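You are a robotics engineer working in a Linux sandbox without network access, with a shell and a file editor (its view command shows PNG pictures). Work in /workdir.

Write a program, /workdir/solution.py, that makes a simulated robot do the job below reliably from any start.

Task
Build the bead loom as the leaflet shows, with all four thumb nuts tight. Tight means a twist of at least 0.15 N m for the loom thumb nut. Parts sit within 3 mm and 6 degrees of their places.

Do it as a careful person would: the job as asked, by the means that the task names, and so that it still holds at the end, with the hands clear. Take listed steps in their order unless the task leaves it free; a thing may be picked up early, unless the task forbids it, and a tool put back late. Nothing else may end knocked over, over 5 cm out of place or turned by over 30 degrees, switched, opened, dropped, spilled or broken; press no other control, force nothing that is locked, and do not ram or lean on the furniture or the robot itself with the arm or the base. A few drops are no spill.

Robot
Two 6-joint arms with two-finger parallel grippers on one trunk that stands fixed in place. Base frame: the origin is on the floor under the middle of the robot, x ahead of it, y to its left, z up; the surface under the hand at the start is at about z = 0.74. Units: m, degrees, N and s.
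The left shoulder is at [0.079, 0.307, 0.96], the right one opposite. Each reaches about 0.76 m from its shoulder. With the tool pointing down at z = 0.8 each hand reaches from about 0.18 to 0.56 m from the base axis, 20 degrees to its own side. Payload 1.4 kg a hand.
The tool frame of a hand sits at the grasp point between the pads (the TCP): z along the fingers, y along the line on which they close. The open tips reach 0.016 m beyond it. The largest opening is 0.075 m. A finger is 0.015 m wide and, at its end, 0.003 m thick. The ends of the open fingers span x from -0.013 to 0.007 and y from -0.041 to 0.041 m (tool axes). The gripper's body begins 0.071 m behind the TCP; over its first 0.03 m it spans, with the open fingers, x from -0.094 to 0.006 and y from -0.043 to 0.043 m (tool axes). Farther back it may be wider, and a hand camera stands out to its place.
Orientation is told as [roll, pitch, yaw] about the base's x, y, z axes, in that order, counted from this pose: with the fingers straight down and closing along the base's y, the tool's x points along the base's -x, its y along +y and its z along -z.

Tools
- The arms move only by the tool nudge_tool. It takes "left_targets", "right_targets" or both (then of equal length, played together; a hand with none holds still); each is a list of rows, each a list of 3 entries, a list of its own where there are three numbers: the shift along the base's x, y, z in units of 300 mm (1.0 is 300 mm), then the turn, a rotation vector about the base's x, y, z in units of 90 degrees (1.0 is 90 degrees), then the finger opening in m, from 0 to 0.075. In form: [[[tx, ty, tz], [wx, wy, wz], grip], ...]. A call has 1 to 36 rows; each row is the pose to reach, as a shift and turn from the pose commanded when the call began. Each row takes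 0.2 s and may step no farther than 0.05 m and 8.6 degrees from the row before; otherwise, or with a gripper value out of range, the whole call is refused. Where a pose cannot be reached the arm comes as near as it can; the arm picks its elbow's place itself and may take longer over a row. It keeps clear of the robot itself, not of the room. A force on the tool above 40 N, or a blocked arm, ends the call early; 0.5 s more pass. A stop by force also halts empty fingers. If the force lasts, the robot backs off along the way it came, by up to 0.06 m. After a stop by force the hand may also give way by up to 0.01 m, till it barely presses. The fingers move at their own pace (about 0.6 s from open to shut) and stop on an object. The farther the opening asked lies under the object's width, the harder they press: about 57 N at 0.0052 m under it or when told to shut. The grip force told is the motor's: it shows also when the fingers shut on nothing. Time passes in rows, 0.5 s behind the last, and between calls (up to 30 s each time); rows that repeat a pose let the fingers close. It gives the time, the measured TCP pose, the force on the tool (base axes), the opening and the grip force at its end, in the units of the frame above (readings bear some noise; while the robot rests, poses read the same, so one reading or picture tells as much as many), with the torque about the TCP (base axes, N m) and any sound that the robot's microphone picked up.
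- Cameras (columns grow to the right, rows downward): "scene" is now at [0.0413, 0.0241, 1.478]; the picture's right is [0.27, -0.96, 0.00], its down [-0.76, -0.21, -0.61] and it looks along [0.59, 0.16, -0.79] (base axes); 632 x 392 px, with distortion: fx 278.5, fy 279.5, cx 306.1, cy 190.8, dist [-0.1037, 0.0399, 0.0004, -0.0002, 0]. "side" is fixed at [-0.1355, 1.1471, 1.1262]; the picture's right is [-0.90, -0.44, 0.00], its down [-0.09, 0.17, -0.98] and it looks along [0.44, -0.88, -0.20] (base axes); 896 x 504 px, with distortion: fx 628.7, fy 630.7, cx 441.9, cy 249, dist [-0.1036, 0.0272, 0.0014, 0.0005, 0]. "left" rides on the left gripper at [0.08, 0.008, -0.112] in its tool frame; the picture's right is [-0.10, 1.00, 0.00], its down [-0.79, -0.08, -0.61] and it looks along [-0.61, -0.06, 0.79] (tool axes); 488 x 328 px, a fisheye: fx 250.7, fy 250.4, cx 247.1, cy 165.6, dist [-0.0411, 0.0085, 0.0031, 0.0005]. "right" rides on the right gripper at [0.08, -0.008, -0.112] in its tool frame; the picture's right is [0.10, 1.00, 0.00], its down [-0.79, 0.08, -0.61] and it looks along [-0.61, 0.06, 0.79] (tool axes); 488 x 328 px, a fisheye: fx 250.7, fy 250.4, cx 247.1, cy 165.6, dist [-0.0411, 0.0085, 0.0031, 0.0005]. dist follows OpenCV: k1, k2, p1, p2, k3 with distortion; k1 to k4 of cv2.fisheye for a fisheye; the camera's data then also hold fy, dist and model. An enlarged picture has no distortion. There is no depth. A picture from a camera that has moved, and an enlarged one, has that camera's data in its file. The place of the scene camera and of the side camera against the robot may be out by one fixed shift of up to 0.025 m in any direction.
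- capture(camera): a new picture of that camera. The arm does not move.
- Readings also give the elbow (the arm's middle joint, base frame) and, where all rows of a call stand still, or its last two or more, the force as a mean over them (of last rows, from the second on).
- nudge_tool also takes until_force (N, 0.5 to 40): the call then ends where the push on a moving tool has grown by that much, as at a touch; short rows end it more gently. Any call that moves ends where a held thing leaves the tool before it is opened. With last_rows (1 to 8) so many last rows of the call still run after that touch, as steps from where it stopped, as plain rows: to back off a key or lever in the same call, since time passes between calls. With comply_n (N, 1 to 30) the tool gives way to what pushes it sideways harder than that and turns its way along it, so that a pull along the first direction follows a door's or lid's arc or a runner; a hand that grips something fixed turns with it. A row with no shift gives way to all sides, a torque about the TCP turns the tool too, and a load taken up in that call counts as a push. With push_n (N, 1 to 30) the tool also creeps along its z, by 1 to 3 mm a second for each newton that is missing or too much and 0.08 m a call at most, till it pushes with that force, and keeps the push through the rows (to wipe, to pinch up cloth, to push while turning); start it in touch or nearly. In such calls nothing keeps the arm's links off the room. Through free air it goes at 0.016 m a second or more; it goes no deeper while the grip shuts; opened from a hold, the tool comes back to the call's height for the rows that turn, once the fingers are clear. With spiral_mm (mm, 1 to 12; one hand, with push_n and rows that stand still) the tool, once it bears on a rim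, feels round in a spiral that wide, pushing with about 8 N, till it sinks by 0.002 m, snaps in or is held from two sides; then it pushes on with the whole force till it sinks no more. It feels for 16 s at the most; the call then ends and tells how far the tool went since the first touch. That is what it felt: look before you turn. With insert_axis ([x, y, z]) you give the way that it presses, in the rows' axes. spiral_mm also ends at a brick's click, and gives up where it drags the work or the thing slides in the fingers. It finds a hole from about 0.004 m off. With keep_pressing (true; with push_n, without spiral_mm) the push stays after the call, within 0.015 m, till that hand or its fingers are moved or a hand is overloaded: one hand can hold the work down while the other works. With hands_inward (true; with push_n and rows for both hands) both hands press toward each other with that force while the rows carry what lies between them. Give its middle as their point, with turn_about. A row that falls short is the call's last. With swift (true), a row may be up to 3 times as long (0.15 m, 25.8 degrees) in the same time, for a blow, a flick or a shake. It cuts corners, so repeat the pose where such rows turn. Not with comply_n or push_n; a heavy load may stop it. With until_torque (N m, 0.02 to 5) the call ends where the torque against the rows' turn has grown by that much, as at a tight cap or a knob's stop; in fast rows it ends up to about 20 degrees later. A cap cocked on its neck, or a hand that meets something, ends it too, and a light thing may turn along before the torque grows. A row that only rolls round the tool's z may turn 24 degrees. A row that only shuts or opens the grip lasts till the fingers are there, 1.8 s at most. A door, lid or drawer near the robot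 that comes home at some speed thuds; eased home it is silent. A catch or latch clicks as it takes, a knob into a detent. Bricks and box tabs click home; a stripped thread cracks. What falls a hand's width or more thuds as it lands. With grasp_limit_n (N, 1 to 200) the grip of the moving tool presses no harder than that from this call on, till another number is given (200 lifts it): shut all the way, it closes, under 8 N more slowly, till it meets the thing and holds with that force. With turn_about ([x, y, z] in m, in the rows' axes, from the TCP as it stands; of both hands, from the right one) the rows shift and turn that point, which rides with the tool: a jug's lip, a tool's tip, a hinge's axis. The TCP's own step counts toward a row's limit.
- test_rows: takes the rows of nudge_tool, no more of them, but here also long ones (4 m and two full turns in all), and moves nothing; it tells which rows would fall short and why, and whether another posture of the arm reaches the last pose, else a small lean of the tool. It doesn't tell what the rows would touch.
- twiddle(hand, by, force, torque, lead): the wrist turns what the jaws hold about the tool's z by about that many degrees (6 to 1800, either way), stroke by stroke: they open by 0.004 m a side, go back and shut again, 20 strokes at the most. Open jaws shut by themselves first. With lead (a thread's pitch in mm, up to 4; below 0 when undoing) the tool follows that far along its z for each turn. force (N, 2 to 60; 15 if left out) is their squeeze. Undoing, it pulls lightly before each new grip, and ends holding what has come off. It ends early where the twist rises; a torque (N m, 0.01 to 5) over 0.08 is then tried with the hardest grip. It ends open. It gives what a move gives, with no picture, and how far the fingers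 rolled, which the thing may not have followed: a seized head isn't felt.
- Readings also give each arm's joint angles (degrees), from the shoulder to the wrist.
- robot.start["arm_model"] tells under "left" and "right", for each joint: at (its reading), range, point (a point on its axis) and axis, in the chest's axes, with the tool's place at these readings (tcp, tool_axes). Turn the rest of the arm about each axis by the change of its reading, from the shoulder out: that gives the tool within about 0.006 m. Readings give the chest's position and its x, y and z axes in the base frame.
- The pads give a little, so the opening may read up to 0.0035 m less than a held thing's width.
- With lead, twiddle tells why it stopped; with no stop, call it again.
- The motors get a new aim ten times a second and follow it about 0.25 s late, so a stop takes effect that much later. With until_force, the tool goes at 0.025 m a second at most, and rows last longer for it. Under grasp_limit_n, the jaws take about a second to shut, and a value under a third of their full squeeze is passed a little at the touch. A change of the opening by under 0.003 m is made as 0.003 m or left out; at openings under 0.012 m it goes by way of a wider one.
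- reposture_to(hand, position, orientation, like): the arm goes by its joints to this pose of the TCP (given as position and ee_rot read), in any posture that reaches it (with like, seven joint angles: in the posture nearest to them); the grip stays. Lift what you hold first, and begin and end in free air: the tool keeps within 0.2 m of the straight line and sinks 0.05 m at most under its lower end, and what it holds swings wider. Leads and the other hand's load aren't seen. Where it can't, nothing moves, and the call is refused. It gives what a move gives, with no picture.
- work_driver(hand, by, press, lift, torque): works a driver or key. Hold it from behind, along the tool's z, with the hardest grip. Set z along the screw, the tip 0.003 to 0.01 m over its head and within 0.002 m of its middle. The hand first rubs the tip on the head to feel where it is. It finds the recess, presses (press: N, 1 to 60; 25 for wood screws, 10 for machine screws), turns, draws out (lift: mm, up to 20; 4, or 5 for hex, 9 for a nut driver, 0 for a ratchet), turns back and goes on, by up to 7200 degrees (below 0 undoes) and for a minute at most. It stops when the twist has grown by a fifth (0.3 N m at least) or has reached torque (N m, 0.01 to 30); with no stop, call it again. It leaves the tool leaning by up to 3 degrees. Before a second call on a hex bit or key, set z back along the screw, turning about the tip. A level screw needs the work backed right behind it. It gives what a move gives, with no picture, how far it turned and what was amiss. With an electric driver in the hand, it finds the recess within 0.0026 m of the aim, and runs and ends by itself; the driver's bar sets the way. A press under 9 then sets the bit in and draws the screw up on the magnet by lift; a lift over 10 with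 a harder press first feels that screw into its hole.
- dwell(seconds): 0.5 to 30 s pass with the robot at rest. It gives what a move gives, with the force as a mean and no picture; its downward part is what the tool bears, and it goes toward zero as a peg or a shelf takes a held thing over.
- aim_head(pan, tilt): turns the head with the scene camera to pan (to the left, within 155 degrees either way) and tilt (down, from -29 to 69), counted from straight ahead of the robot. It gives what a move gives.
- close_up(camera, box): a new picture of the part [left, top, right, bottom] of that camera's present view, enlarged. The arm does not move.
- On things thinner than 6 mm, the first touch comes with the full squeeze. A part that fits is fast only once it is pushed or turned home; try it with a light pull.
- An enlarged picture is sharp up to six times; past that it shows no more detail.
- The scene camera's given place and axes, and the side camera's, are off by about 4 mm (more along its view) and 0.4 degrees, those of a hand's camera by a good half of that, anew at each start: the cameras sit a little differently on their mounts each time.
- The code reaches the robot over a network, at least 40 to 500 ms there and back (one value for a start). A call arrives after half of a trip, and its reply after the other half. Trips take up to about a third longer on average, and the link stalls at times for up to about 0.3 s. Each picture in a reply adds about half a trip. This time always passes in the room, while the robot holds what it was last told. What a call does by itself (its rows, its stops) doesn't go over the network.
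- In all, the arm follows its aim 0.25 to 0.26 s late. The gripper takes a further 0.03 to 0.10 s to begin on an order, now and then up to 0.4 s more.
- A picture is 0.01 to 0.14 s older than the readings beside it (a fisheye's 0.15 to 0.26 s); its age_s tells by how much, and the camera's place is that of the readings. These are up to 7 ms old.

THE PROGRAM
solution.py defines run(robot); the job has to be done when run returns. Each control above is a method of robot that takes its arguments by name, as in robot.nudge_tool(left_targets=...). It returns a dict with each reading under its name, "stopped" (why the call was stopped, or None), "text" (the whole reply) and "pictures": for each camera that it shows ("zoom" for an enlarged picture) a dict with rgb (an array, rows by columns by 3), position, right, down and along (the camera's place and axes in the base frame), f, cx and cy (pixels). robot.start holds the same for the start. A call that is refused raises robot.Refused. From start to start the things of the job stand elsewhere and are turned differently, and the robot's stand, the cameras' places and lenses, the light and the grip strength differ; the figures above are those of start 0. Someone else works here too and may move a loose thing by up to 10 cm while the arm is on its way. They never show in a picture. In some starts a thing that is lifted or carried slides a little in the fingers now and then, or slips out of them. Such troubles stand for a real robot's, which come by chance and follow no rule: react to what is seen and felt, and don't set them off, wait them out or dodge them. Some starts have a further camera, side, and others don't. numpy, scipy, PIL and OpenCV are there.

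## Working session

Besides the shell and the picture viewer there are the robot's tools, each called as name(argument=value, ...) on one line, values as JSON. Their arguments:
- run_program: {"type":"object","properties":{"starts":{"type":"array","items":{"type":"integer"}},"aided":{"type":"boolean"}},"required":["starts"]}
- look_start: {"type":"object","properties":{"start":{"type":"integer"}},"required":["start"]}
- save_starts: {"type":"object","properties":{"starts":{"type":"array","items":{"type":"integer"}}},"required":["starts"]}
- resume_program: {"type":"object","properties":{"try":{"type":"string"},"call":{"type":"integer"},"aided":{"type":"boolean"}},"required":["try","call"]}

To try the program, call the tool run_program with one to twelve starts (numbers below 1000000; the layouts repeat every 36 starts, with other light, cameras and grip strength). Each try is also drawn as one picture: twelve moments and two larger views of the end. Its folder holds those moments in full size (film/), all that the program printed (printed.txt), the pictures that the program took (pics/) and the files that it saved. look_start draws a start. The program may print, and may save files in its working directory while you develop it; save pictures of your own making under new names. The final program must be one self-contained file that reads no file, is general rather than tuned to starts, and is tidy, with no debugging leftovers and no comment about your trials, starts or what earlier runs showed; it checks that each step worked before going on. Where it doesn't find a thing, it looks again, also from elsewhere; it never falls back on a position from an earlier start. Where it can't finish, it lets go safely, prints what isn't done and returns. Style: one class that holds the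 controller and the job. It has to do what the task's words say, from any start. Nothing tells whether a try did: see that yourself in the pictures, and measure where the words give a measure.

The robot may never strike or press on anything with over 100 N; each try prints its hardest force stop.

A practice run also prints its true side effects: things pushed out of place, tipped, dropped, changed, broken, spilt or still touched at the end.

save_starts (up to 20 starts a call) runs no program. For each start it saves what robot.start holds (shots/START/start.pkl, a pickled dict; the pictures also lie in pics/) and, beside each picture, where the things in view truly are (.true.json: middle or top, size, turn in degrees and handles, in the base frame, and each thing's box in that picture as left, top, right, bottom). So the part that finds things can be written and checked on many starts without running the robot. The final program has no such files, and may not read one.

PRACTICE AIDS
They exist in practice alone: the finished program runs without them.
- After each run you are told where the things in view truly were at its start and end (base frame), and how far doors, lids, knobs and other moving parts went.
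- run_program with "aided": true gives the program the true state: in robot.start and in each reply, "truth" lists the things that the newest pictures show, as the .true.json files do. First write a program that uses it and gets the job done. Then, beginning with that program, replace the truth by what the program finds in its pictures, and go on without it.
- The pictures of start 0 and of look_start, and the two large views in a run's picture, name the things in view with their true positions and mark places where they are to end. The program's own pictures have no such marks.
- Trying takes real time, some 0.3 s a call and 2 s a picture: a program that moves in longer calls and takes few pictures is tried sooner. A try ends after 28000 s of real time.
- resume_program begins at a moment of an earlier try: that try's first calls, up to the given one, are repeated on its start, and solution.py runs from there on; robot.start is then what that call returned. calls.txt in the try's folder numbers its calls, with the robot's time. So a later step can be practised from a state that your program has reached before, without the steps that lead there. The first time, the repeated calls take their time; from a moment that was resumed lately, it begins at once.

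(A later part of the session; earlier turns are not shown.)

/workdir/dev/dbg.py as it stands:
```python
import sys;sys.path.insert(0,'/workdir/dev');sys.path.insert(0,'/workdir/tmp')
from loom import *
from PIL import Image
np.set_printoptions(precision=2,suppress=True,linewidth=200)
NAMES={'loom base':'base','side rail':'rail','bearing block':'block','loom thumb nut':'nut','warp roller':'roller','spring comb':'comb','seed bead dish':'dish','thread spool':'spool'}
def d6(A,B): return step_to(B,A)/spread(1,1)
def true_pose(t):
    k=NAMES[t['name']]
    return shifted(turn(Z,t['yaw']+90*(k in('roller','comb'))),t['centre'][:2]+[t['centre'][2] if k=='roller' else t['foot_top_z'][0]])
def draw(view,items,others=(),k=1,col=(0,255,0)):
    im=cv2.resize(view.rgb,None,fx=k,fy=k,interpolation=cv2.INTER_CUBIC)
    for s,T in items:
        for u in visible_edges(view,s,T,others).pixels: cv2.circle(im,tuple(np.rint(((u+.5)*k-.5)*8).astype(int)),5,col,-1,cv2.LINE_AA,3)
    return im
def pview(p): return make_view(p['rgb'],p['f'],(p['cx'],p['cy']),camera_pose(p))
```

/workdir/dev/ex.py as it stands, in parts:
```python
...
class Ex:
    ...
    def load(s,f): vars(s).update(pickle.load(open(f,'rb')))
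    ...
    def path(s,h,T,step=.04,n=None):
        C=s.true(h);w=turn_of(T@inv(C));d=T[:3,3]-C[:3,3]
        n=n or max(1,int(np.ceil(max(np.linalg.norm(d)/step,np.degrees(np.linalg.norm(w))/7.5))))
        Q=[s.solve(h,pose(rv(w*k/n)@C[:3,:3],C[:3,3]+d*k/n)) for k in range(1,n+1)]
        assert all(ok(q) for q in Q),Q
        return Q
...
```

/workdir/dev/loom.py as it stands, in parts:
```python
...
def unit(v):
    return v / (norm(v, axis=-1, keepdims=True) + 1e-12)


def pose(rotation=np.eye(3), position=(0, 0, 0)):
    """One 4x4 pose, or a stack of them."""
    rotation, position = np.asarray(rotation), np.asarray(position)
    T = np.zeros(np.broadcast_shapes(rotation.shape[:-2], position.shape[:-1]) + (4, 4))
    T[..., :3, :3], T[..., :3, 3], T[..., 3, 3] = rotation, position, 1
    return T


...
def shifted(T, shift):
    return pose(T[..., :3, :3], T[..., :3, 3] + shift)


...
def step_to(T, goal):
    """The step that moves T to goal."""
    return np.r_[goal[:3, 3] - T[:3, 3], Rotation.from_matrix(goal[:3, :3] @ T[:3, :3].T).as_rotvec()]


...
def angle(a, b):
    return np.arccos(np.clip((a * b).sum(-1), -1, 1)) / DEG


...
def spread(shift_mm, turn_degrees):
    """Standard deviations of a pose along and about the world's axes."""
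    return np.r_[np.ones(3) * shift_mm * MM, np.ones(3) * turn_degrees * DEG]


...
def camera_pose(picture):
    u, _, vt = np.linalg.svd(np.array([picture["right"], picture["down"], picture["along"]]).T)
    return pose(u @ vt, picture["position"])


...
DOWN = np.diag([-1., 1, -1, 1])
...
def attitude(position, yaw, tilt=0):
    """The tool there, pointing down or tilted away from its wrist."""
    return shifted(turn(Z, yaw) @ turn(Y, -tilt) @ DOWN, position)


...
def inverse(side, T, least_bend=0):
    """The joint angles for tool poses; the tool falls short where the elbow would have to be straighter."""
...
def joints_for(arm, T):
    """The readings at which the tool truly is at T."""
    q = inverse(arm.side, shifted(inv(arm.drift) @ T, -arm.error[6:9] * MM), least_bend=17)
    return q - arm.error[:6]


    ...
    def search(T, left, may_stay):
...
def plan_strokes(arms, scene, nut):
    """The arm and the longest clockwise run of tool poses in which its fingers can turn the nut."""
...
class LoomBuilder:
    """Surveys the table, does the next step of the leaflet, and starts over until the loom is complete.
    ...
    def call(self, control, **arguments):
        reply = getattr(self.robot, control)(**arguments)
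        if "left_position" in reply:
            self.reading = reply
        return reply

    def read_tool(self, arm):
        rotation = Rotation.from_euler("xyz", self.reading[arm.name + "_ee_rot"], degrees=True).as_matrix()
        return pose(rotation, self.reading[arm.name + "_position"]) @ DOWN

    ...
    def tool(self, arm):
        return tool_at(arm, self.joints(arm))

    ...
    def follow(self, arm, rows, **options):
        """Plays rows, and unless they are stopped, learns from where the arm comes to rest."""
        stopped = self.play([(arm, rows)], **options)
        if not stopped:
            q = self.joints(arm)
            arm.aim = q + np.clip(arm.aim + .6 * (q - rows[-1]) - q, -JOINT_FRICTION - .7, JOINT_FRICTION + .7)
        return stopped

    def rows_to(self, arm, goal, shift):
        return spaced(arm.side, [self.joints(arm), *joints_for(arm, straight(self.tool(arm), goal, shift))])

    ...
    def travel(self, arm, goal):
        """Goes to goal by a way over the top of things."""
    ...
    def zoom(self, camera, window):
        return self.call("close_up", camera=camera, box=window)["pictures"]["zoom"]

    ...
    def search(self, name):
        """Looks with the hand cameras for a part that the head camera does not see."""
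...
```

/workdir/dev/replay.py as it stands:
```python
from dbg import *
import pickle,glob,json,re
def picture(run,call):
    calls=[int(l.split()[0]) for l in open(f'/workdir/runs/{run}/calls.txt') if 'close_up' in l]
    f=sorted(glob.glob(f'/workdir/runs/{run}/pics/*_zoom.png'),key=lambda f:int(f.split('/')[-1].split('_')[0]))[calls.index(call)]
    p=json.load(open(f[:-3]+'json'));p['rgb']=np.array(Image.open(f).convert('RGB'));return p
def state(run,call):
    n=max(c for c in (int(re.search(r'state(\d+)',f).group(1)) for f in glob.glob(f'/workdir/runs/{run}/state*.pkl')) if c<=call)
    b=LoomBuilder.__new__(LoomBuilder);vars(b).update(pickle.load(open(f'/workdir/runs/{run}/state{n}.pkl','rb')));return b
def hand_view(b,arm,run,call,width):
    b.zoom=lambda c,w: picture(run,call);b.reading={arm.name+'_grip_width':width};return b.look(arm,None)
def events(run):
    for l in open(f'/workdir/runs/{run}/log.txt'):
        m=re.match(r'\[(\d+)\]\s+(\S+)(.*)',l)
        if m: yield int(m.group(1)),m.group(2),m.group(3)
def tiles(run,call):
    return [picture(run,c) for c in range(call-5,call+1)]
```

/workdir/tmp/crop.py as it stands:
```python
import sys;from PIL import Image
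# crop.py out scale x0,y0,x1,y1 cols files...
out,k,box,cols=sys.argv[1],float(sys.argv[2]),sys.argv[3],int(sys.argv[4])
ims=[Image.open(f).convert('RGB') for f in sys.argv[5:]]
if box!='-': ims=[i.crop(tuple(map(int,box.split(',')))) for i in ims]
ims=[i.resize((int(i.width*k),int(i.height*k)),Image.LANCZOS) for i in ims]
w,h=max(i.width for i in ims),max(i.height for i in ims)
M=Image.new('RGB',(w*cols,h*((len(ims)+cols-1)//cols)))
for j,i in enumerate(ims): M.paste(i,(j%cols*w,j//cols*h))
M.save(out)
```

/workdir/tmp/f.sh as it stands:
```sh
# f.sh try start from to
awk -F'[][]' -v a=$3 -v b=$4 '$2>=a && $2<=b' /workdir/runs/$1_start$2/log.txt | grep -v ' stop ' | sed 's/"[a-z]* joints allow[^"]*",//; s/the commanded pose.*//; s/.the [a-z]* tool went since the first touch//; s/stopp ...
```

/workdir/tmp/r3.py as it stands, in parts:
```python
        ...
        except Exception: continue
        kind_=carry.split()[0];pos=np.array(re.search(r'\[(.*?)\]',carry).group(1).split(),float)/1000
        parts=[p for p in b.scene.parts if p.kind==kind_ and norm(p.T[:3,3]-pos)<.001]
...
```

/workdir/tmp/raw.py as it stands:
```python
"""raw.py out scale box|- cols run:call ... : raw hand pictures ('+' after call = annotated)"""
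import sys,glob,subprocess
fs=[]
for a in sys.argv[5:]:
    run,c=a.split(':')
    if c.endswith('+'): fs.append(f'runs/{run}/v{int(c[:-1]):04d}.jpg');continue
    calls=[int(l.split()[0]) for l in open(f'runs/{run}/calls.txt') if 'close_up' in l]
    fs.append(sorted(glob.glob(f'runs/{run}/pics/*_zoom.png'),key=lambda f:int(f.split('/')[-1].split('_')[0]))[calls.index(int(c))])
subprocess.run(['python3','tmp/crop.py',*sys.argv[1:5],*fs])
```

View /workdir/tmp/a.jpg

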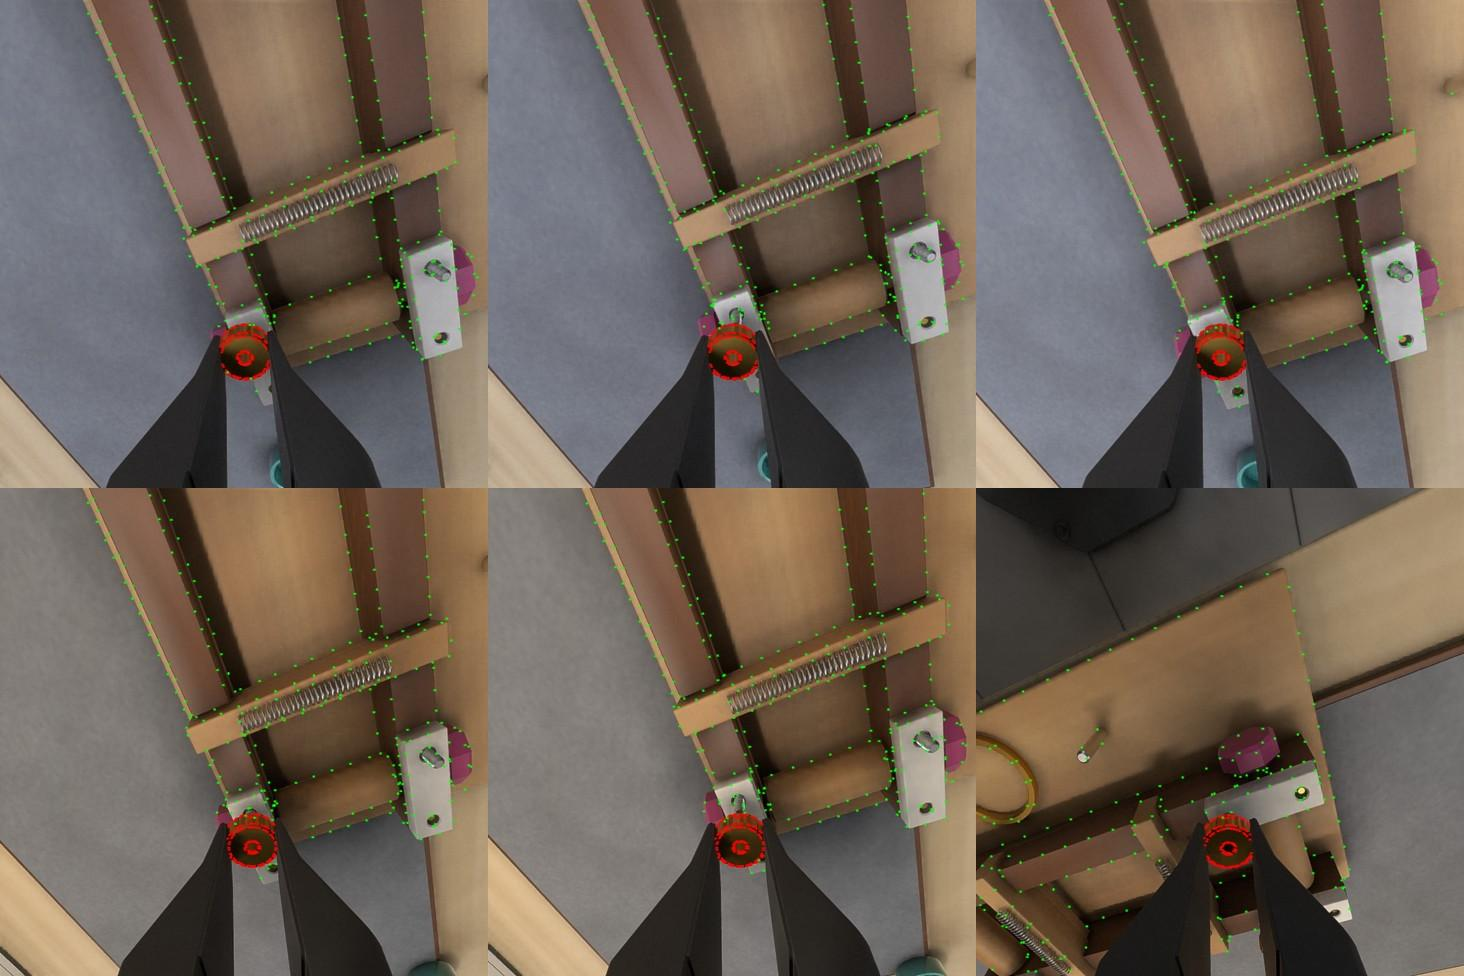

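```bash
cd /workdir; awk '/CARRY nut/{c++} c==3' runs/029_start14/log.txt | grep -v -e settle -e ' stop ' | sed 's/  */ /g; s/\[ /[/g' | cut -c1-150 | head -34; echo; bash tmp/f.sh 029 15 548 724 150 | grep -v settle
```

```text
[512] CARRY nut [480. 420. 740.] -> 0 left cost 0.0 tilt 0 grasp [-1.5 0. 20. ] q [13. 49. 86. 43. -3. -88.] [-17. 52. 62. 63. -3. 93.]
[514] world s0.52 n170 [1. -1.5 -0.9 1.1 0.4 -0.5]
[514] near s0.55 n53 [-0. 0.1 0.2 -0. -0. 0.1]
[516] feel 0.2 [-1.4 -0.2 0.2 0. 0.1 -0. ] [-0.1, -0.1, -0.3]
[517] shut [0.0191]
[520] held s0.45 n59 [-0.1 -0. -0.3 0. -0.1 0. ]
[520] world s0.50 n253 [1.5 1.1 0.6 -0.5 0.7 0.2]
[522] held s0.44 n59 [-0.1 -0. -0.3 0. -0.1 0. ]
[522] world s0.51 n244 [0. 0.4 -0.9 -0. 0.2 0.1]
[527] dip 0 in -3.2 [1.2 -0.1] [1.0, -0.5, 0.7]
[528] feel 1.5 [-0.9 -0.3 1.5 -0.2 0.2 -0.1] [-2.1, 0.8, 0.3]
[529] held s0.43 n60 [0.2 0. -0.3 0. -0.3 -0. ]
[529] world s0.48 n237 [-0.1 -0.2 -0.1 0.1 -0. -0.1]
[0] sits True [0.6 -0.4 -1.3] [0.1 0.4 0. ]
[538] SURVEY t 794 16 base [447.7 -0.7 748.3] [1.7 -0.1 -89.9] gone [] new []
[538] TIGHTEN 0
[541] world s0.47 n176 [0.7 0.6 0.7 0.1 0.3 0.1]
[543] world s0.48 n235 [0.5 0.2 -0.2 0.2 0. 0.3]
[545] world s0.45 n263 [-0.5 1. 0.6 -0.8 0.1 -0.2]
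[546] feel 2.0 [0.9 -0.6 2. -0.3 -0.4 0.2] [1.4, -0.5, 0.8]
[547] shut [0.0199]
[548] stroke 0.15 12 / 13 [0.07, -0.01, 0.02] [2.1, -0.9, 1.2]
[551] shut [0.0191]
[552] stroke 0.15 12 / 13 [-0.03, -0.13, 0.02] [0.2, 0.8, 0.5]
[555] shut [0.0191]
[556] stroke 0.15 12 / 13 [0.05, -0.17, 0.0] [-2.9, -0.5, 1.4]
[559] shut [0.0195]
[560] stroke 0.15 12 / 13 [-0.04, -0.2, 0.03] [-1.1, 0.1, 0.6]
[563] shut [0.0195]
[564] stroke 0.15 12 / 13 [0.03, -0.21, 0.02] [-0.6, 0.4, 2.7]
[567] shut [0.0195]
[568] stroke 0.15 12 / 13 [0.03, -0.21, 0.05] [1.6, -0.3, 1.8]
[571] shut [0.0195]
[572] stroke 0.15 12 / 13 [0.02, 0.04, 0.03] [2.0, -1.0, 2.7]

[548] dip 2 in -6.1 [-0.4 -2.9] [-0.1, -0.2, -0.8]
[549] feel 2.7 [0.2 0.5 2.7 0. 0. 0. ] [1.3, 0.2, 2.0]
[550] held s0.49 n57 [-1.4 -0.1 -0.3 0. 0.4 0. ]
[550] world s0.47 n216 [0.5 -1.9 -0.5 0.1 -0.1 -0.3]
[559] SURVEY t 837 16 base [458. -0.4 749.4] [1.1 -0. -90. ] gone [] new []
[559] TIGHTEN 1
[562] world s0.46 n235 [3.9 1.6 2.8 0. -0.7 0.2]
[564] world s0.45 n213 [-2.8 -2.3 -3.1 0.2 0.7 -0.5]
[566] world s0.45 n191 [-4. -0.7 -3.4 -0.6 0.7 0.3]
[567] feel 3.0 [1.8 0.4 2.7 0.4 -0.8 0.1] [4.6, 1.5, 0.4]
[568] shut [0.0194]
[569] stroke 0.15 10 / 12 [0.0, 0.22, 0.02] [-0.5, 0.2, 0.0]
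[572] shut [0.02]
[573] stroke 0.15 2 / 12 [0.01, -0.09, -0.03] [-5.7, -2.8, -3.4]
[576] shut [0.0]
[576] SETBACK RuntimeError('the fingers did not close on a nut as expected')
[585] SURVEY t 880 16 base [457.2 -0.4 749.4] [1. 0.1 -90.2] gone [] new []
[585] TIGHTEN 1
[588] world s0.45 n230 [1.9 1.6 1.9 -0.2 -0.6 0.4]
[590] world s0.48 n215 [-0.8 -2.3 -1.8 0.6 0.5 -0.6]
[592] world s0.45 n183 [-3.1 -0.5 -2.4 -0.6 0.7 0.2]
[594] feel 1.2 [-0.7 -0. 1.4 0.2 -0.2 -0.1] [0.6, -0.5, 0.7]
[595] shut [0.0197]
[596] stroke 0.15 10 / 12 [-0.06, 0.21, 0.01] [-0.9, -2.1, -0.4]
[599] shut [0.02]
[600] stroke 0.15 2 / 12 [-0.01, -0.11, -0.04] [-4.5, 0.0, -4.0]
[603] shut [0.0194]
[604] stroke 0.25 23 / 24 [0.2, 0.03, 0.07] [0.1, -0.4, 1.1]
[607] shut [0.0197]
[608] stroke 0.15 11 / 12 [0.11, 0.15, -0.02] [2.8, 0.7, -2.2]
[611] shut [0.0]
[611] SETBACK RuntimeError('the fingers did not close on a nut as expected')
[620] SURVEY t 948 16 base [468.4 -2.7 749.6] [0.8 0.1 -85.5] gone [] new []
[620] TIGHTEN 1
[623] world s0.42 n207 [3.9 1. 3.4 0.1 -0.9 0.4]
[625] world s0.48 n211 [-2.5 -1.8 -2.5 0.4 0.7 -0.2]
[627] world s0.45 n203 [-2.5 -0.1 -3.2 -0.5 0.4 -0.1]
[628] feel 1.2 [-0.7 0. 1.4 0. 0.1 -0.1] [1.6, 1.0, 0.3]
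[629] shut [0.0197]
[630] stroke 0.15 10 / 11 [0.14, 0.07, 0.09] [-2.6, -2.5, 0.5]
[633] shut [0.0]
[633] SETBACK RuntimeError('the fingers did not close on a nut as expected')
[642] SURVEY t 986 16 base [474.9 -4.6 749.7] [0.7 0.1 -82.8] gone [] new []
[642] BASE [474.9 -4.6 749.7]
[644] world s0.53 n238 [-0.2 1. -0.6 0.1 0.1 -0.1]
[646] feel -0.8 [0.4 0.5 -0.8 0.1 -0.3 0. ] [-0.2, -0.1, 0.6]
[648] world s0.48 n220 [-0.4 0.1 -0.2 0.1 -0. 0.2]
[650] feel 0.4 [-1.4 -2. 0.5 -0. -0. -0.1] [-0.8, -0.5, 1.0]
[651] shut [0.0041, 0.0038]
[663] SURVEY t 1021 16 base [462.4 -0.4 749.9] [1. 0. -88.2] gone [] new []
[663] TIGHTEN 1
[666] world s0.45 n225 [0.5 0.9 0.8 -0.1 -0.4 0.4]
[668] world s0.47 n205 [0.6 -1.4 -0.9 0.3 0.2 -0.4]
[670] world s0.44 n198 [-4.8 -1.3 -5.5 -0.6 1.1 -0.1]
[671] feel -0.2 [-0.3 0.9 -0.1 0.1 -0.2 -0.1] [-0.1, -0.8, 0.0]
[672] shut [0.02]
[673] stroke 0.15 1 / 11 [-0.03, -0.09, -0.04] [-4.1, -1.6, -2.7]
[676] shut [0.0194]
[677] stroke 0.25 23 / 24 [-0.01, -0.17, -0.02] [0.8, 0.7, 0.7]
[680] shut [0.0197]
[681] stroke 0.15 1 / 11 [-0.11, -0.05, -0.01] [-4.6, 0.3, -3.7]
[684] shut [0.0]
[684] SETBACK RuntimeError('the fingers did not close on a nut as expected')
[693] SURVEY t 1069 16 base [463.8 -1.1 749.8] [0.9 0.1 -87.7] gone [] new []
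[693] TIGHTEN 1
[696] world s0.45 n226 [-0.5 1. -3.8 -0.7 0. 0.4]
[698] world s0.47 n210 [1.5 -1.6 3.9 0.8 -0.1 -0.3]
[700] world s0.44 n192 [-8.9 -2.5 -10. -1.2 2.1 -0.1]
[702] feel -0.1 [3.7 0.6 -1.1 0.4 -1.7 0.1] [0.8, 0.8, 0.3]
[703] shut [0.0197]
[704] stroke 0.15 1 / 11 [-0.06, -0.1, 0.01] [-6.4, -1.1, -2.0]
[707] shut [0.0197]
[708] stroke 0.25 12 / 24 [0.0, -0.13, 0.1] [-1.5, -1.1, -0.5]
[711] world s0.46 n202 [0.2 3.8 8.6 0.9 -1.8 -1.3]
[711] SETBACK RuntimeError('a nut is not tight yet')
[718] SURVEY t 1108 16 base [461. 0.5 749.7] [0.9 0.2 -89.2] gone [] new []
[718] TIGHTEN 1
[721] held s0.58 n57 [0. -0.1 -1.7 -0. 0. -0. ]
[721] world s0.44 n225 [1.9 1.6 4.6 -0. -0.5 0.4]
[723] world s0.47 n204 [-0.7 -2.1 -4.5 0.3 0.5 -0.3]
```

```bash
cd /workdir; cat > tmp/t1.py <<'E'
import sys;sys.path.insert(0,'dev')
from replay import *
run='029_start15'
for c in (560,586,664):
    b=state(run,c);nut=[p for p in b.scene.parts if p.kind=='nut' and p.place==1][0]
    arm,tools=plan_strokes(b.arms,b.scene,nut);q=joints_for(arm,tools)
    print(c,arm.name,len(tools),'tilt',angle(tools[0,:3,2],-Z),arm.error);print(q[::6])
M=np.loadtxt(f'runs/{run}/motion.txt')
for m in M[(M[:,0]>=566)&(M[:,0]<=576)|(M[:,0]>=670)&(M[:,0]<=684)]:
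    T=pose(Rotation.from_euler('xyz',m[14:17],degrees=True).as_matrix(),m[11:14])@DOWN
    print(int(m[0]),m[2:5].astype(int),(m[11:14]*1000).round(1),inverse(m[1],T).round(1),m[17:])
E
python3 tmp/t1.py; python3 tmp/raw.py tmp/a.jpg 1 - 3 029_start15:562+ 029_start15:566+ 029_start15:700+
```

```text
560 right 33 tilt 25.000000000000004 [-0.41  0.13  0.16 -3.49  0.34 -1.87 -4.82 -5.43  3.9 ]
[[ 20.46  64.5   38.58  77.77  24.55  86.31]
 [ 21.2   52.31  62.28  53.35  19.71  53.37]
 [ 22.91  46.94  72.87  40.07   8.96  22.45]
 [ 25.12  46.1   74.55  37.86  -4.43  -6.94]
 [ 27.1   49.56  67.67  46.76 -16.67 -37.04]
 [ 28.27  58.41  50.41  66.54 -24.16 -69.33]]
586 right 33 tilt 25.000000000000004 [-0.45  0.12  0.17 -3.48  0.36 -1.82 -4.93 -5.17  3.85]
[[ 20.45  64.02  39.59  77.26  24.54  86.3 ]
 [ 21.19  52.05  62.82  53.08  19.7   53.36]
 [ 22.91  46.72  73.34  39.84   8.96  22.43]
 [ 25.12  45.88  75.01  37.62  -4.43  -6.96]
 [ 27.11  49.32  68.19  46.48 -16.68 -37.06]
 [ 28.28  58.06  51.16  66.14 -24.18 -69.35]]
664 right 31 tilt 29.99999999999999 [-0.52  0.11  0.18 -3.48  0.4  -1.74 -5.12 -4.6   3.85]
[[ 18.78  64.06  40.23  74.15  29.26  82.23]
 [ 20.01  49.75  68.21  45.07  22.3   48.17]
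 [ 22.62  44.09  79.51  30.81   8.44  17.37]
 [ 25.83  43.89  79.91  30.27  -7.99 -11.6 ]
 [ 28.52  49.07  69.55  43.45 -22.22 -42.15]
 [ 29.87  62.32  43.64  71.13 -29.83 -76.01]]
567 [0 0 6] [520.9 -97.6 832.1] [20.4 63.6 40.5 76.7 24.6 86.6] [4.6 1.5 0.4]
568 [0 0 1] [522.7 -98.5 832. ] [20.2 64.  39.9 76.9 24.5 86.7] [ 4.3 -0.7  1.1]
569 [ 0  0 13] [514.2 -87.4 832. ] [ 28.4  62.   43.8  73.5 -24.5 -79.7] [-0.5  0.2  0. ]
570 [0 0 1] [516.  -88.  832.1] [ 28.5  62.5  42.7  74.  -25.  -80. ] [-1.2 -1.1 -0.5]
571 [ 0  0 13] [522.2 -97.5 833.4] [20.4 64.5 38.5 77.9 24.4 86.2] [2.3 0.9 2.1]
572 [0 0 1] [522.1 -97.2 830.1] [20.4 65.  38.3 77.9 24.5 86.5] [-2.   0.1  1.6]
573 [ 1  0 13] [518.9 -96.7 828.1] [21.6 50.2 67.2 47.6 17.7 46.4] [-5.7 -2.8 -3.4]
574 [0 0 1] [519.1 -95.8 829.4] [21.7 50.4 66.4 48.4 17.8 46.8] [-0.2 -1.3  0.5]
575 [0 0 5] [522.3 -94.3 833.6] [20.7 73.8 20.2 89.2 24.6 85.6] [-3.8 -2.1  0.8]
576 [0 0 1] [527.6 -92.3 837.8] [20.7 73.6 19.5 88.5 24.5 85.6] [ 2.6  1.5 -0.1]
671 [0 0 6] [525. -96. 827.] [18.8 63.5 42.5 73.1 29.2 82.1] [-0.1 -0.8  0. ]
672 [0 0 1] [528.5 -95.6 826.7] [18.8 64.  41.6 73.  29.  82.2] [-1.3 -0.3  0.2]
673 [ 1  0 12] [526.4 -96.2 825.5] [19.9 51.6 65.7 48.4 23.6 56.2] [-4.1 -1.6 -2.7]
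674 [0 0 1] [526.1 -95.7 826. ] [20.  51.6 65.5 48.6 23.5 56.2] [-1.5 -0.1 -0.6]
675 [0 0 4] [525.3 -91.9 832.2] [18.7 66.3 36.3 77.4 30.8 81.5] [3.5 2.2 0.4]
676 [0 0 1] [530.1 -91.  833.9] [18.6 66.5 35.6 76.9 31.1 81.9] [5.  2.1 2.1]
677 [ 0  0 25] [527.2 -92.1 829.6] [22.6 44.5 78.8 30.6  8.8 17.9] [0.8 0.7 0.7]
678 [0 0 1] [528.1 -93.2 829.3] [22.7 44.6 78.8 30.4  8.2 17.6] [ 1.8  0.5 -0.2]
679 [0 0 6] [528.6 -95.9 828.2] [18.6 65.1 39.2 74.9 29.6 82.4] [5.9 1.3 0.6]
680 [0 0 1] [529.6 -95.3 825. ] [18.5 65.3 39.7 74.1 29.8 82.7] [-6.8 -1.4  0.3]
681 [ 1  0 12] [524.5 -95.8 825.1] [19.7 52.6 63.9 51.  24.8 59.3] [-4.6  0.3 -3.7]
682 [0 0 1] [524.5 -95.2 826. ] [19.8 52.6 63.6 51.3 24.7 59.5] [-2.  -0.6  0.2]
683 [0 0 4] [529.7 -91.2 829.5] [19.  75.5 18.3 87.6 29.6 82. ] [ 2.   1.2 -0.1]
684 [0 0 1] [529.9 -91.3 827.6] [19.  76.1 17.6 87.8 29.5 82.2] [ 2.   0.4 -1.8]
```

View /workdir/tmp/a.jpg

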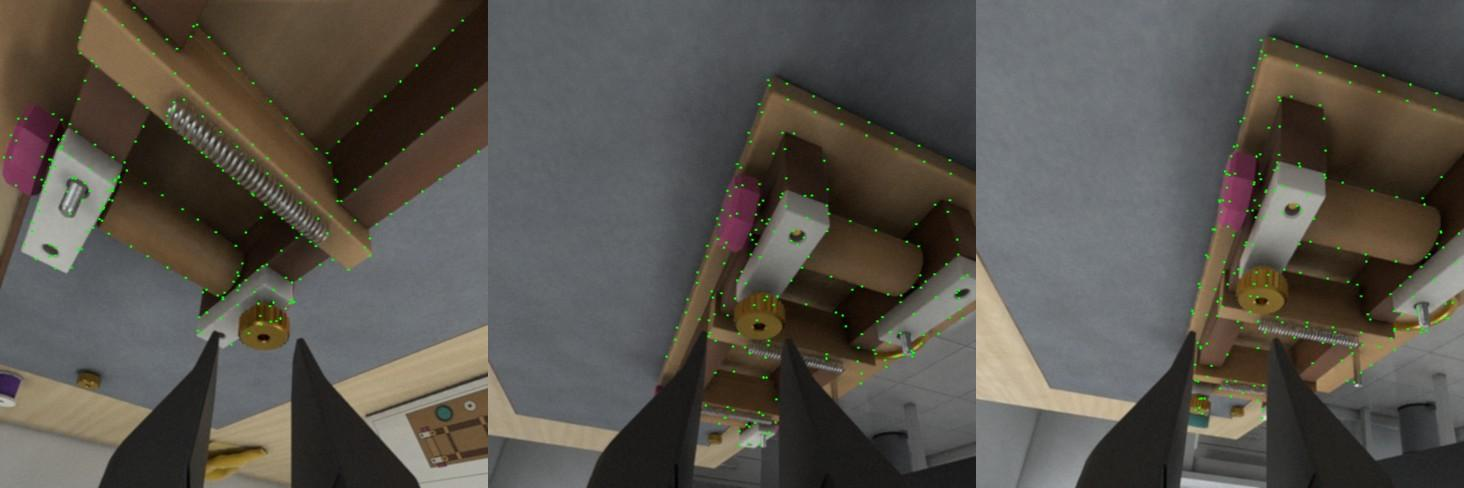

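```bash
cd /workdir; cat dev/replay.py; cat > tmp/t2.py <<'E'
import sys;sys.path.insert(0,'dev')
from replay import *
import json
R=[]
for d in sorted(glob.glob('runs/029_start*')):
    run=d[5:];M=np.loadtxt(d+'/motion.txt')
    calls=[int(l.split()[0]) for l in open(d+'/calls.txt') if 'close_up' in l]
    fs=sorted(glob.glob(d+'/pics/*_zoom.json'),key=lambda f:int(f.split('/')[-1].split('_')[0]))
    b=state(run,10**6)
    for c,w,rest in events(run):
        if w!='world' or c not in calls or calls.index(c)>=len(fs): continue
        m=M[M[:,0]==c-1]
        if len(m)!=1: continue
        m=m[0];arm=b.arms[int(m[1]<0)]
        T=pose(Rotation.from_euler('xyz',m[14:17],degrees=True).as_matrix(),m[11:14])@DOWN
        C=camera_pose(json.load(open(fs[calls.index(c)])))@inv(arm.given_mount)
        v=np.array(re.search(r'\[(.*?)\]',rest).group(1).split(),float)
        R.append((norm(step_to(T,C)[:3])*1e3,norm(v[:3]),inverse(m[1],C)[2],int(run[9:]),c,*step_to(T,C)[:3]*1e3,*v[:3]))
R=np.array(R);print(len(R),np.percentile(R[:,0],[50,75,90,95,99]))
for a,b in((0,.3),(.3,.6),(.6,1),(1,2),(2,4),(4,99)):
    i=(R[:,0]>=a)&(R[:,0]<b);print(a,b,i.sum(),'corr',R[i,1].mean().round(1),'elbow',R[i,2].mean().round())
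print(R[np.argsort(-R[:,0])[:12]].round(1))
E
python3 tmp/t2.py
```

```text
from dbg import *
import pickle,glob,json,re
def picture(run,call):
    calls=[int(l.split()[0]) for l in open(f'/workdir/runs/{run}/calls.txt') if 'close_up' in l]
    f=sorted(glob.glob(f'/workdir/runs/{run}/pics/*_zoom.png'),key=lambda f:int(f.split('/')[-1].split('_')[0]))[calls.index(call)]
    p=json.load(open(f[:-3]+'json'));p['rgb']=np.array(Image.open(f).convert('RGB'));return p
def state(run,call):
    n=max(c for c in (int(re.search(r'state(\d+)',f).group(1)) for f in glob.glob(f'/workdir/runs/{run}/state*.pkl')) if c<=call)
    b=LoomBuilder.__new__(LoomBuilder);vars(b).update(pickle.load(open(f'/workdir/runs/{run}/state{n}.pkl','rb')));return b
def hand_view(b,arm,run,call,width):
    b.zoom=lambda c,w: picture(run,call);b.reading={arm.name+'_grip_width':width};return b.look(arm,None)
def events(run):
    for l in open(f'/workdir/runs/{run}/log.txt'):
        m=re.match(r'\[(\d+)\]\s+(\S+)(.*)',l)
        if m: yield int(m.group(1)),m.group(2),m.group(3)
def tiles(run,call):
    return [picture(run,c) for c in range(call-5,call+1)]
945 [0.59 1.   1.37 1.68 2.35]
0 0.3 172 corr 2.0 elbow 74.0
0.3 0.6 316 corr 1.8 elbow 70.0
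0.6 1 223 corr 1.9 elbow 71.0
1 2 217 corr 2.0 elbow 69.0
2 4 17 corr 2.3 elbow 57.0
4 99 0 corr nan elbow nan
[[   3.4    1.3   70.3   10.   912.     2.9    1.6   -0.7    0.8    0.7   -0.7]
 [   3.1    4.1   33.8   15.   627.     2.     0.8    2.3   -2.5   -0.1   -3.2]
 [   3.     7.4   37.9   15.   670.    -1.9   -0.6   -2.2   -4.8   -1.3   -5.5]
 [   2.6    0.5   67.4   10.   889.     2.3    0.9   -0.9   -0.5   -0.     0.1]
 [   2.6    1.8   65.1   10.   887.     2.3    0.8   -0.8    0.7    0.5    1.6]
 [   2.5    2.9   49.8   10.   377.    -0.7    0.2   -2.4   -0.2    0.5   -2.9]
 [   2.5    1.8   84.6   14.  1146.    -2.5   -0.1   -0.4   -1.5   -0.9   -0.4]
 [   2.5    3.2   62.3   10.   783.    -0.4   -2.1   -1.2   -1.9   -1.8   -1.8]
 [   2.4    2.7   60.1   10.   568.     1.9    1.3   -0.8    1.2    2.2   -1. ]
 [   2.4    1.7   52.7   10.   539.     1.9    1.2   -0.8    0.9    1.4    0.3]
 [   2.3    0.8   68.2   10.   907.     2.1    0.7   -0.6   -0.6   -0.5    0.3]
 [   2.3    4.    30.8   15.   592.     1.5    0.6    1.6   -3.1   -0.5   -2.4]]/workdir/tmp/t2.py:21: RuntimeWarning: Mean of empty slice.
  i=(R[:,0]>=a)&(R[:,0]<b);print(a,b,i.sum(),'corr',R[i,1].mean().round(1),'elbow',R[i,2].mean().round())
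numpy/_core/_methods.py:144: RuntimeWarning: invalid value encountered in scalar divide
  ret = ret.dtype.type(ret / rcount)
```

```bash
cd /workdir; cat >> tmp/t2.py <<'E'
for s in sorted(set(R[:,3])):
    i=R[:,3]==s;D=R[i,5:8];V=R[i,8:11]
    print(int(s),'n',i.sum(),'rms delta',np.sqrt((D**2).mean(0)).round(2),'slope',((D*V).sum(0)/(D*D).sum(0)).round(2),'rms corr',np.sqrt((V**2).mean(0)).round(2))
E
python3 tmp/t2.py 2>/dev/null | tail -8; for s in 10 11 12 14 15 17 18 19; do python3 - $s <<'E'
import sys,re,json,glob,numpy as np
d=f'/workdir/runs/029_start{sys.argv[1]}'
L=[l.split() for l in open(d+'/calls.txt')];t=np.array([float(l[1]) for l in L]);k=[l[3] for l in L]
dt=[t[i]-t[i-1] for i in range(1,len(t)) if k[i]=='close_up' and k[i-1]=='nudge_tool']
a=[json.load(open(f)).get('age_s') for f in sorted(glob.glob(d+'/pics/*_zoom.json'))]
print(sys.argv[1],'dt',np.percentile(dt,[10,50,90]).round(2),'age',np.percentile([x for x in a if x is not None and x>.145] or [0],[10,50,90]))
E
done; ls runs/029_start10/pics | head -5; cat runs/029_start10/pics/$(ls runs/029_start10/pics | grep json | sed -n 100p)
```

```text
10 n 103 rms delta [0.82 0.68 0.65] slope [0.2  0.45 0.2 ] rms corr [2.   1.44 1.63]
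11 n 184 rms delta [0.6  0.56 0.33] slope [0.5  0.53 0.39] rms corr [1.53 1.25 0.83]
12 n 98 rms delta [0.38 0.49 0.32] slope [0.59 0.54 0.52] rms corr [1.6  1.46 1.04]
14 n 138 rms delta [0.55 0.44 0.3 ] slope [0.96 0.18 1.04] rms corr [1.55 1.97 1.34]
15 n 123 rms delta [0.63 0.54 0.5 ] slope [0.23 0.44 0.49] rms corr [2.12 1.31 2.28]
17 n 98 rms delta [0.5  0.73 0.3 ] slope [ 0.57  0.38 -0.06] rms corr [1.21 1.57 0.85]
18 n 100 rms delta [0.41 0.4  0.2 ] slope [ 0.67  0.55 -0.12] rms corr [1.36 2.16 1.36]
19 n 101 rms delta [0.5  0.42 0.33] slope [0.67 0.35 0.59] rms corr [1.3  2.96 1.32]
10 dt [0.1 0.1 0.2] age [0.2004 0.224  0.244 ]
11 dt [0.  0.1 0.1] age [0.187 0.209 0.241]
12 dt [0.1 0.1 0.2] age [0.2059 0.23   0.252 ]
14 dt [0.1 0.2 0.2] age [0.186  0.1975 0.213 ]
15 dt [0.1 0.1 0.2] age [0.1995 0.2155 0.23  ]
17 dt [0.3 0.4 0.4] age [0.191  0.205  0.2191]
18 dt [0.  0.1 0.1] age [0.199 0.21  0.223]
19 dt [0.1 0.2 0.2] age [0.207  0.215  0.2298]
000_left.json
000_left.png
000_right.json
000_right.png
000_scene.json
{"position": [0.349, -0.1171, 0.8582], "right": [0.0553, 0.9635, -0.2619], "down": [0.4269, 0.2143, 0.8786], "along": [0.9026, -0.1603, -0.3994], "f": 357.1, "cx": 249.1, "cy": 379.0, "age_s": 0.211}
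```

```bash
cd /workdir; cp dev/loom.py solution.py; cat >> solution.py <<'E'


def run(robot):
    b = LoomBuilder(robot)
    np.set_printoptions(precision=1, suppress=True, linewidth=200)
    arm = b.arms[0]
    rng = np.random.default_rng(0)
    out = open("log.txt", "w")
    for extra in (0, 1, 2):
        for size in (.06, .015, .003):
            home = attitude([.48, .12, .93], -30, 10)
            b.travel(arm, home)
            R = []
            for i in range(6):
                goal = shifted(b.tool(arm), size * unit(rng.standard_normal(3)) * (1 if i % 2 == 0 else 0))
                if i % 2: goal = home
                rows = b.rows_to(arm, goal, .025)
                b.follow(arm, np.vstack([rows] + [rows[-1:]] * extra))
                T0 = b.tool(arm)
                p = b.zoom("left", [200, 150, 240, 190])
                T1 = camera_pose(p) @ inv(arm.given_mount)
                row = [norm(step_to(goal, T0)[:3]), norm(step_to(b.read_tool(arm), T1)[:3])]
                for s in (.5, 1.):
                    b.call("dwell", seconds=s)
                    row.append(norm(step_to(T0, b.tool(arm))[:3]))
                row.append(norm(step_to(goal, b.tool(arm))[:3]))
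                R.append(np.array(row) * 1000)
            print(extra, size, "off, +zoom, +.5, +1.5, final off", np.mean(R, 0), np.array(R)[:, 3], file=out, flush=True)
E
```

```text
(no output)
```

run_program(starts=[10,15])

```text
start 10: the program ran to its end; ended at 248 s after 225 calls; force stops 0; side effects: none; picture: runs/030_start10/film.png
truly, at the start (base frame, m): loom base middle [0.613, -0.018, 0.788], turned -90.0 degrees; side rail middle [0.563, 0.194, 0.772], turned 0.0 degrees; warp roller middle [0.725, 0.283, 0.762], turned 95.0 degrees; spring comb middle [0.417, 0.366, 0.77], turned 38.0 degrees; side rail middle [0.563, -0.23, 0.772], turned 0.0 degrees; warp roller middle [0.663, -0.279, 0.763], turned -87.0 degrees; spring comb middle [0.477, -0.288, 0.77], turned -90.0 degrees; bearing block middle [0.627, 0.236, 0.756], turned 1.0 degrees; bearing block middle [0.658, 0.366, 0.756], turned -174.0 degrees; bearing block middle [0.57, -0.364, 0.756], turned -90.0 degrees; bearing block middle [0.626, -0.364, 0.756], turned -90.0 degrees; thread spool middle [0.458, -0.173, 0.766], turned -90.0 degrees; seed bead dish middle [0.407, 0.131, 0.758], turned 44.0 degrees; loom thumb nut middle [0.483, 0.362, 0.757], turned -121.0 degrees; loom thumb nut middle [0.521, 0.159, 0.757], turned -113.0 degrees; loom thumb nut middle [0.453, -0.358, 0.757], turned 0.0 degrees
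truly, at the end (base frame, m): loom base middle [0.613, -0.018, 0.788], turned -90.0 degrees; side rail middle [0.563, 0.194, 0.772], turned 0.0 degrees; warp roller middle [0.725, 0.283, 0.762], turned 95.0 degrees; spring comb middle [0.417, 0.366, 0.77], turned 38.0 degrees; side rail middle [0.563, -0.23, 0.772], turned 0.0 degrees; warp roller middle [0.663, -0.279, 0.763], turned -87.0 degrees; spring comb middle [0.477, -0.288, 0.77], turned -90.0 degrees; bearing block middle [0.627, 0.236, 0.756], turned 1.0 degrees; bearing block middle [0.658, 0.366, 0.756], turned -174.0 degrees; bearing block middle [0.57, -0.364, 0.756], turned -90.0 degrees; bearing block middle [0.626, -0.364, 0.756], turned -90.0 degrees; thread spool middle [0.458, -0.173, 0.766], turned -90.0 degrees; seed bead dish middle [0.407, 0.131, 0.758], turned 44.0 degrees; loom thumb nut middle [0.483, 0.362, 0.757], turned -121.0 degrees; loom thumb nut middle [0.521, 0.159, 0.757], turned -113.0 degrees; loom thumb nut middle [0.453, -0.358, 0.757], turned 0.0 degrees

start 15: the program ran to its end; ended at 238 s after 225 calls; force stops 0; side effects: none; picture: runs/030_start15/film.png
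truly, at the start (base frame, m): loom base middle [0.613, -0.018, 0.788], turned -90.0 degrees; side rail middle [0.617, 0.209, 0.772], turned -180.0 degrees; warp roller middle [0.727, 0.261, 0.762], turned -48.0 degrees; spring comb middle [0.413, 0.397, 0.766], turned 3.0 degrees; side rail middle [0.563, -0.23, 0.772], turned 0.0 degrees; warp roller middle [0.628, -0.288, 0.764], turned -90.0 degrees; spring comb middle [0.477, -0.288, 0.77], turned -90.0 degrees; bearing block middle [0.567, 0.366, 0.756], turned 163.0 degrees; bearing block middle [0.581, 0.304, 0.756], turned 125.0 degrees; bearing block middle [0.57, -0.364, 0.756], turned -90.0 degrees; bearing block middle [0.672, -0.351, 0.756], turned 60.0 degrees; thread spool middle [0.458, -0.173, 0.766], turned -90.0 degrees; seed bead dish middle [0.472, 0.381, 0.757], turned 74.0 degrees; loom thumb nut middle [0.423, 0.234, 0.757], turned -58.0 degrees; loom thumb nut middle [0.425, 0.297, 0.757], turned 140.0 degrees; loom thumb nut middle [0.453, -0.358, 0.757], turned 0.0 degrees
truly, at the end (base frame, m): loom base middle [0.613, -0.018, 0.788], turned -90.0 degrees; side rail middle [0.617, 0.209, 0.772], turned -180.0 degrees; warp roller middle [0.727, 0.261, 0.762], turned -48.0 degrees; spring comb middle [0.413, 0.397, 0.766], turned 3.0 degrees; side rail middle [0.563, -0.23, 0.772], turned 0.0 degrees; warp roller middle [0.628, -0.288, 0.764], turned -90.0 degrees; spring comb middle [0.477, -0.288, 0.77], turned -90.0 degrees; bearing block middle [0.567, 0.366, 0.756], turned 163.0 degrees; bearing block middle [0.581, 0.304, 0.756], turned 125.0 degrees; bearing block middle [0.57, -0.364, 0.756], turned -90.0 degrees; bearing block middle [0.672, -0.351, 0.756], turned 60.0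 degrees; thread spool middle [0.458, -0.173, 0.766], turned -90.0 degrees; seed bead dish middle [0.472, 0.381, 0.757], turned 74.0 degrees; loom thumb nut middle [0.423, 0.234, 0.757], turned -58.0 degrees; loom thumb nut middle [0.425, 0.297, 0.757], turned 140.0 degrees; loom thumb nut middle [0.453, -0.358, 0.757], turned 0.0 degrees
```

```bash
cd /workdir; cat runs/030_start*/log.txt
```

```text
0 0.06 off, +zoom, +.5, +1.5, final off [5.9 0.9 0.3 0.3 5.7] [0.2 0.2 0.1 0.1 0.1 1. ]
0 0.015 off, +zoom, +.5, +1.5, final off [1.6 0.9 0.2 0.2 1.6] [0.1 0.1 0.1 0.4 0.1 0.2]
0 0.003 off, +zoom, +.5, +1.5, final off [1.5 1.2 0.2 0.2 1.6] [0.  0.8 0.1 0.1 0.  0.1]
1 0.06 off, +zoom, +.5, +1.5, final off [4.9 1.  0.1 0.2 4.8] [0.1 0.2 0.2 0.2 0.1 0.2]
1 0.015 off, +zoom, +.5, +1.5, final off [1.2 1.  0.1 0.1 1.2] [0.1 0.2 0.1 0.1 0.1 0.2]
1 0.003 off, +zoom, +.5, +1.5, final off [1.4 0.9 0.1 0.1 1.4] [0.1 0.1 0.1 0.1 0.1 0.1]
2 0.06 off, +zoom, +.5, +1.5, final off [7.3 1.  0.1 0.1 7.3] [0.2 0.1 0.2 0.1 0.1 0.1]
2 0.015 off, +zoom, +.5, +1.5, final off [1.9 1.1 0.1 0.1 1.9] [0.1 0.1 0.1 0.1 0.2 0.1]
2 0.003 off, +zoom, +.5, +1.5, final off [1.5 0.9 0.  0.1 1.5] [0.1 0.1 0.  0.  0.1 0.1]
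0 0.06 off, +zoom, +.5, +1.5, final off [5.8 0.7 0.3 0.4 5.7] [0.3 0.6 0.2 0.2 0.2 0.6]
0 0.015 off, +zoom, +.5, +1.5, final off [1.6 0.7 0.2 0.2 1.5] [0.1 0.3 0.2 0.4 0.2 0.2]
0 0.003 off, +zoom, +.5, +1.5, final off [1.9 0.8 0.3 0.3 1.7] [0.1 0.1 0.1 1.  0.2 0.1]
1 0.06 off, +zoom, +.5, +1.5, final off [9.7 0.8 0.1 0.2 9.7] [0.1 0.1 0.2 0.1 0.3 0.1]
1 0.015 off, +zoom, +.5, +1.5, final off [1.4 0.7 0.1 0.2 1.4] [0.5 0.2 0.1 0.1 0.  0.1]
1 0.003 off, +zoom, +.5, +1.5, final off [1.1 0.7 0.  0.  1.1] [0.1 0.  0.  0.  0.1 0. ]
2 0.06 off, +zoom, +.5, +1.5, final off [10.4  0.9  0.3  0.4 10.5] [0.1 0.1 0.3 0.2 1.4 0.2]
2 0.015 off, +zoom, +.5, +1.5, final off [1.4 0.8 0.1 0.1 1.4] [0.1 0.1 0.1 0.1 0.1 0.1]
2 0.003 off, +zoom, +.5, +1.5, final off [1.2 0.7 0.1 0.1 1.2] [0.1 0.1 0.1 0.1 0.1 0.1]
```

```bash
cd /workdir; cat > tmp/t3.py <<'E'
import sys;sys.path.insert(0,'dev')
from replay import *
import json
for d in sorted(glob.glob('runs/029_start*')):
    run=d[5:];M=np.loadtxt(d+'/motion.txt');R={1:[],-1:[]}
    calls=[int(l.split()[0]) for l in open(d+'/calls.txt') if 'close_up' in l]
    fs=sorted(glob.glob(d+'/pics/*_zoom.json'),key=lambda f:int(f.split('/')[-1].split('_')[0]))
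    b=state(run,10**6)
    for c,w,rest in events(run):
        if w!='world' or c not in calls or calls.index(c)>=len(fs): continue
        m=M[M[:,0]==c-1]
        if len(m)!=1: continue
        m=m[0];arm=b.arms[int(m[1]<0)]
        T=pose(Rotation.from_euler('xyz',m[14:17],degrees=True).as_matrix(),m[11:14])@DOWN
        C=camera_pose(json.load(open(fs[calls.index(c)])))@inv(arm.given_mount)
        R[int(m[1])].append(np.r_[step_to(np.eye(4),inv(T)@C)/spread(1,1),step_to(T,C)[:3]*1e3])
    for s in R:
        r=np.array(R[s]);print(run[9:],s,'tool frame med',np.median(r[:,:6],0),'mad',1.48*np.median(abs(r-np.median(r,0)),0), b.arms[int(s<0)].given_mount[:3,3]*1e3)
E
python3 tmp/t3.py
```

```text
10 1 tool frame med [0.72 0.38 0.68 0.01 0.07 0.03] mad [1.08 0.64 0.25 0.07 0.12 0.03 0.71 0.9  0.31] [  78.58    7.72 -112.95]
10 -1 tool frame med [-0.46 -0.16 -0.12  0.05 -0.01 -0.04] mad [0.23 0.17 0.21 0.09 0.08 0.04 0.29 0.42 0.27] [  80.08   -7.68 -112.04]
11 1 tool frame med [ 0.34 -0.58  0.19 -0.    0.02 -0.05] mad [0.78 0.52 0.17 0.05 0.06 0.04 0.94 0.37 0.24] [  79.67    8.75 -112.81]
11 -1 tool frame med [ 0.14  0.21 -0.31 -0.   -0.03  0.04] mad [0.36 0.19 0.16 0.06 0.05 0.03 0.3  0.18 0.15] [  79.3    -8.09 -111.96]
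12 1 tool frame med [ 0.19  0.04  0.08  0.03 -0.03  0.05] mad [0.49 0.22 0.25 0.05 0.07 0.04 0.21 0.46 0.23] [  78.87    8.15 -112.46]
12 -1 tool frame med [-0.04  0.35 -0.09 -0.   -0.03 -0.  ] mad [0.21 0.21 0.17 0.05 0.05 0.03 0.36 0.32 0.18] [  79.58   -8.12 -112.16]
14 1 tool frame med [-0.28 -0.27 -0.04 -0.05  0.04 -0.05] mad [0.45 0.62 0.18 0.05 0.06 0.04 0.28 0.3  0.19] [  80.27    8.15 -112.37]
14 -1 tool frame med [ 0.14  0.19  0.09 -0.02  0.02 -0.03] mad [0.29 0.41 0.19 0.08 0.05 0.05 0.26 0.37 0.21] [  79.29   -7.91 -112.2 ]
15 1 tool frame med [-0.29  0.85 -0.32  0.02  0.02  0.04] mad [0.86 0.37 0.22 0.04 0.04 0.04 1.06 0.66 0.17] [  79.72    6.45 -112.05]
15 -1 tool frame med [ 0.01 -0.01  0.01 -0.03 -0.02 -0.07] mad [0.18 0.26 0.2  0.04 0.03 0.05 0.25 0.18 0.22] [  79.29   -7.51 -112.16]
17 1 tool frame med [ 0.32 -0.35  0.1  -0.01  0.01  0.04] mad [0.99 0.43 0.22 0.1  0.05 0.04 0.43 0.75 0.26] [  78.84    8.52 -112.48]
17 -1 tool frame med [-0.13  0.42  0.08  0.05 -0.08  0.06] mad [0.28 0.34 0.23 0.06 0.11 0.03 0.39 0.24 0.21] [  79.58   -8.35 -112.31]
18 1 tool frame med [ 0.13  0.02 -0.05 -0.02 -0.03  0.01] mad [0.41 0.37 0.2  0.04 0.05 0.04 0.45 0.34 0.19] [  78.77    7.35 -112.3 ]
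18 -1 tool frame med [ 0.05  0.13 -0.01 -0.04  0.04 -0.03] mad [0.14 0.15 0.19 0.04 0.05 0.04 0.13 0.14 0.21] [  79.59   -7.67 -112.13]
19 1 tool frame med [-0.25 -0.2  -0.26 -0.    0.   -0.  ] mad [0.52 0.52 0.2  0.05 0.06 0.04 0.38 0.52 0.23] [  80.12    7.86 -112.17]
19 -1 tool frame med [-0.11  0.14  0.04  0.02  0.01  0.03] mad [0.17 0.28 0.14 0.06 0.04 0.04 0.2  0.24 0.15] [  79.5    -8.07 -112.11]
```

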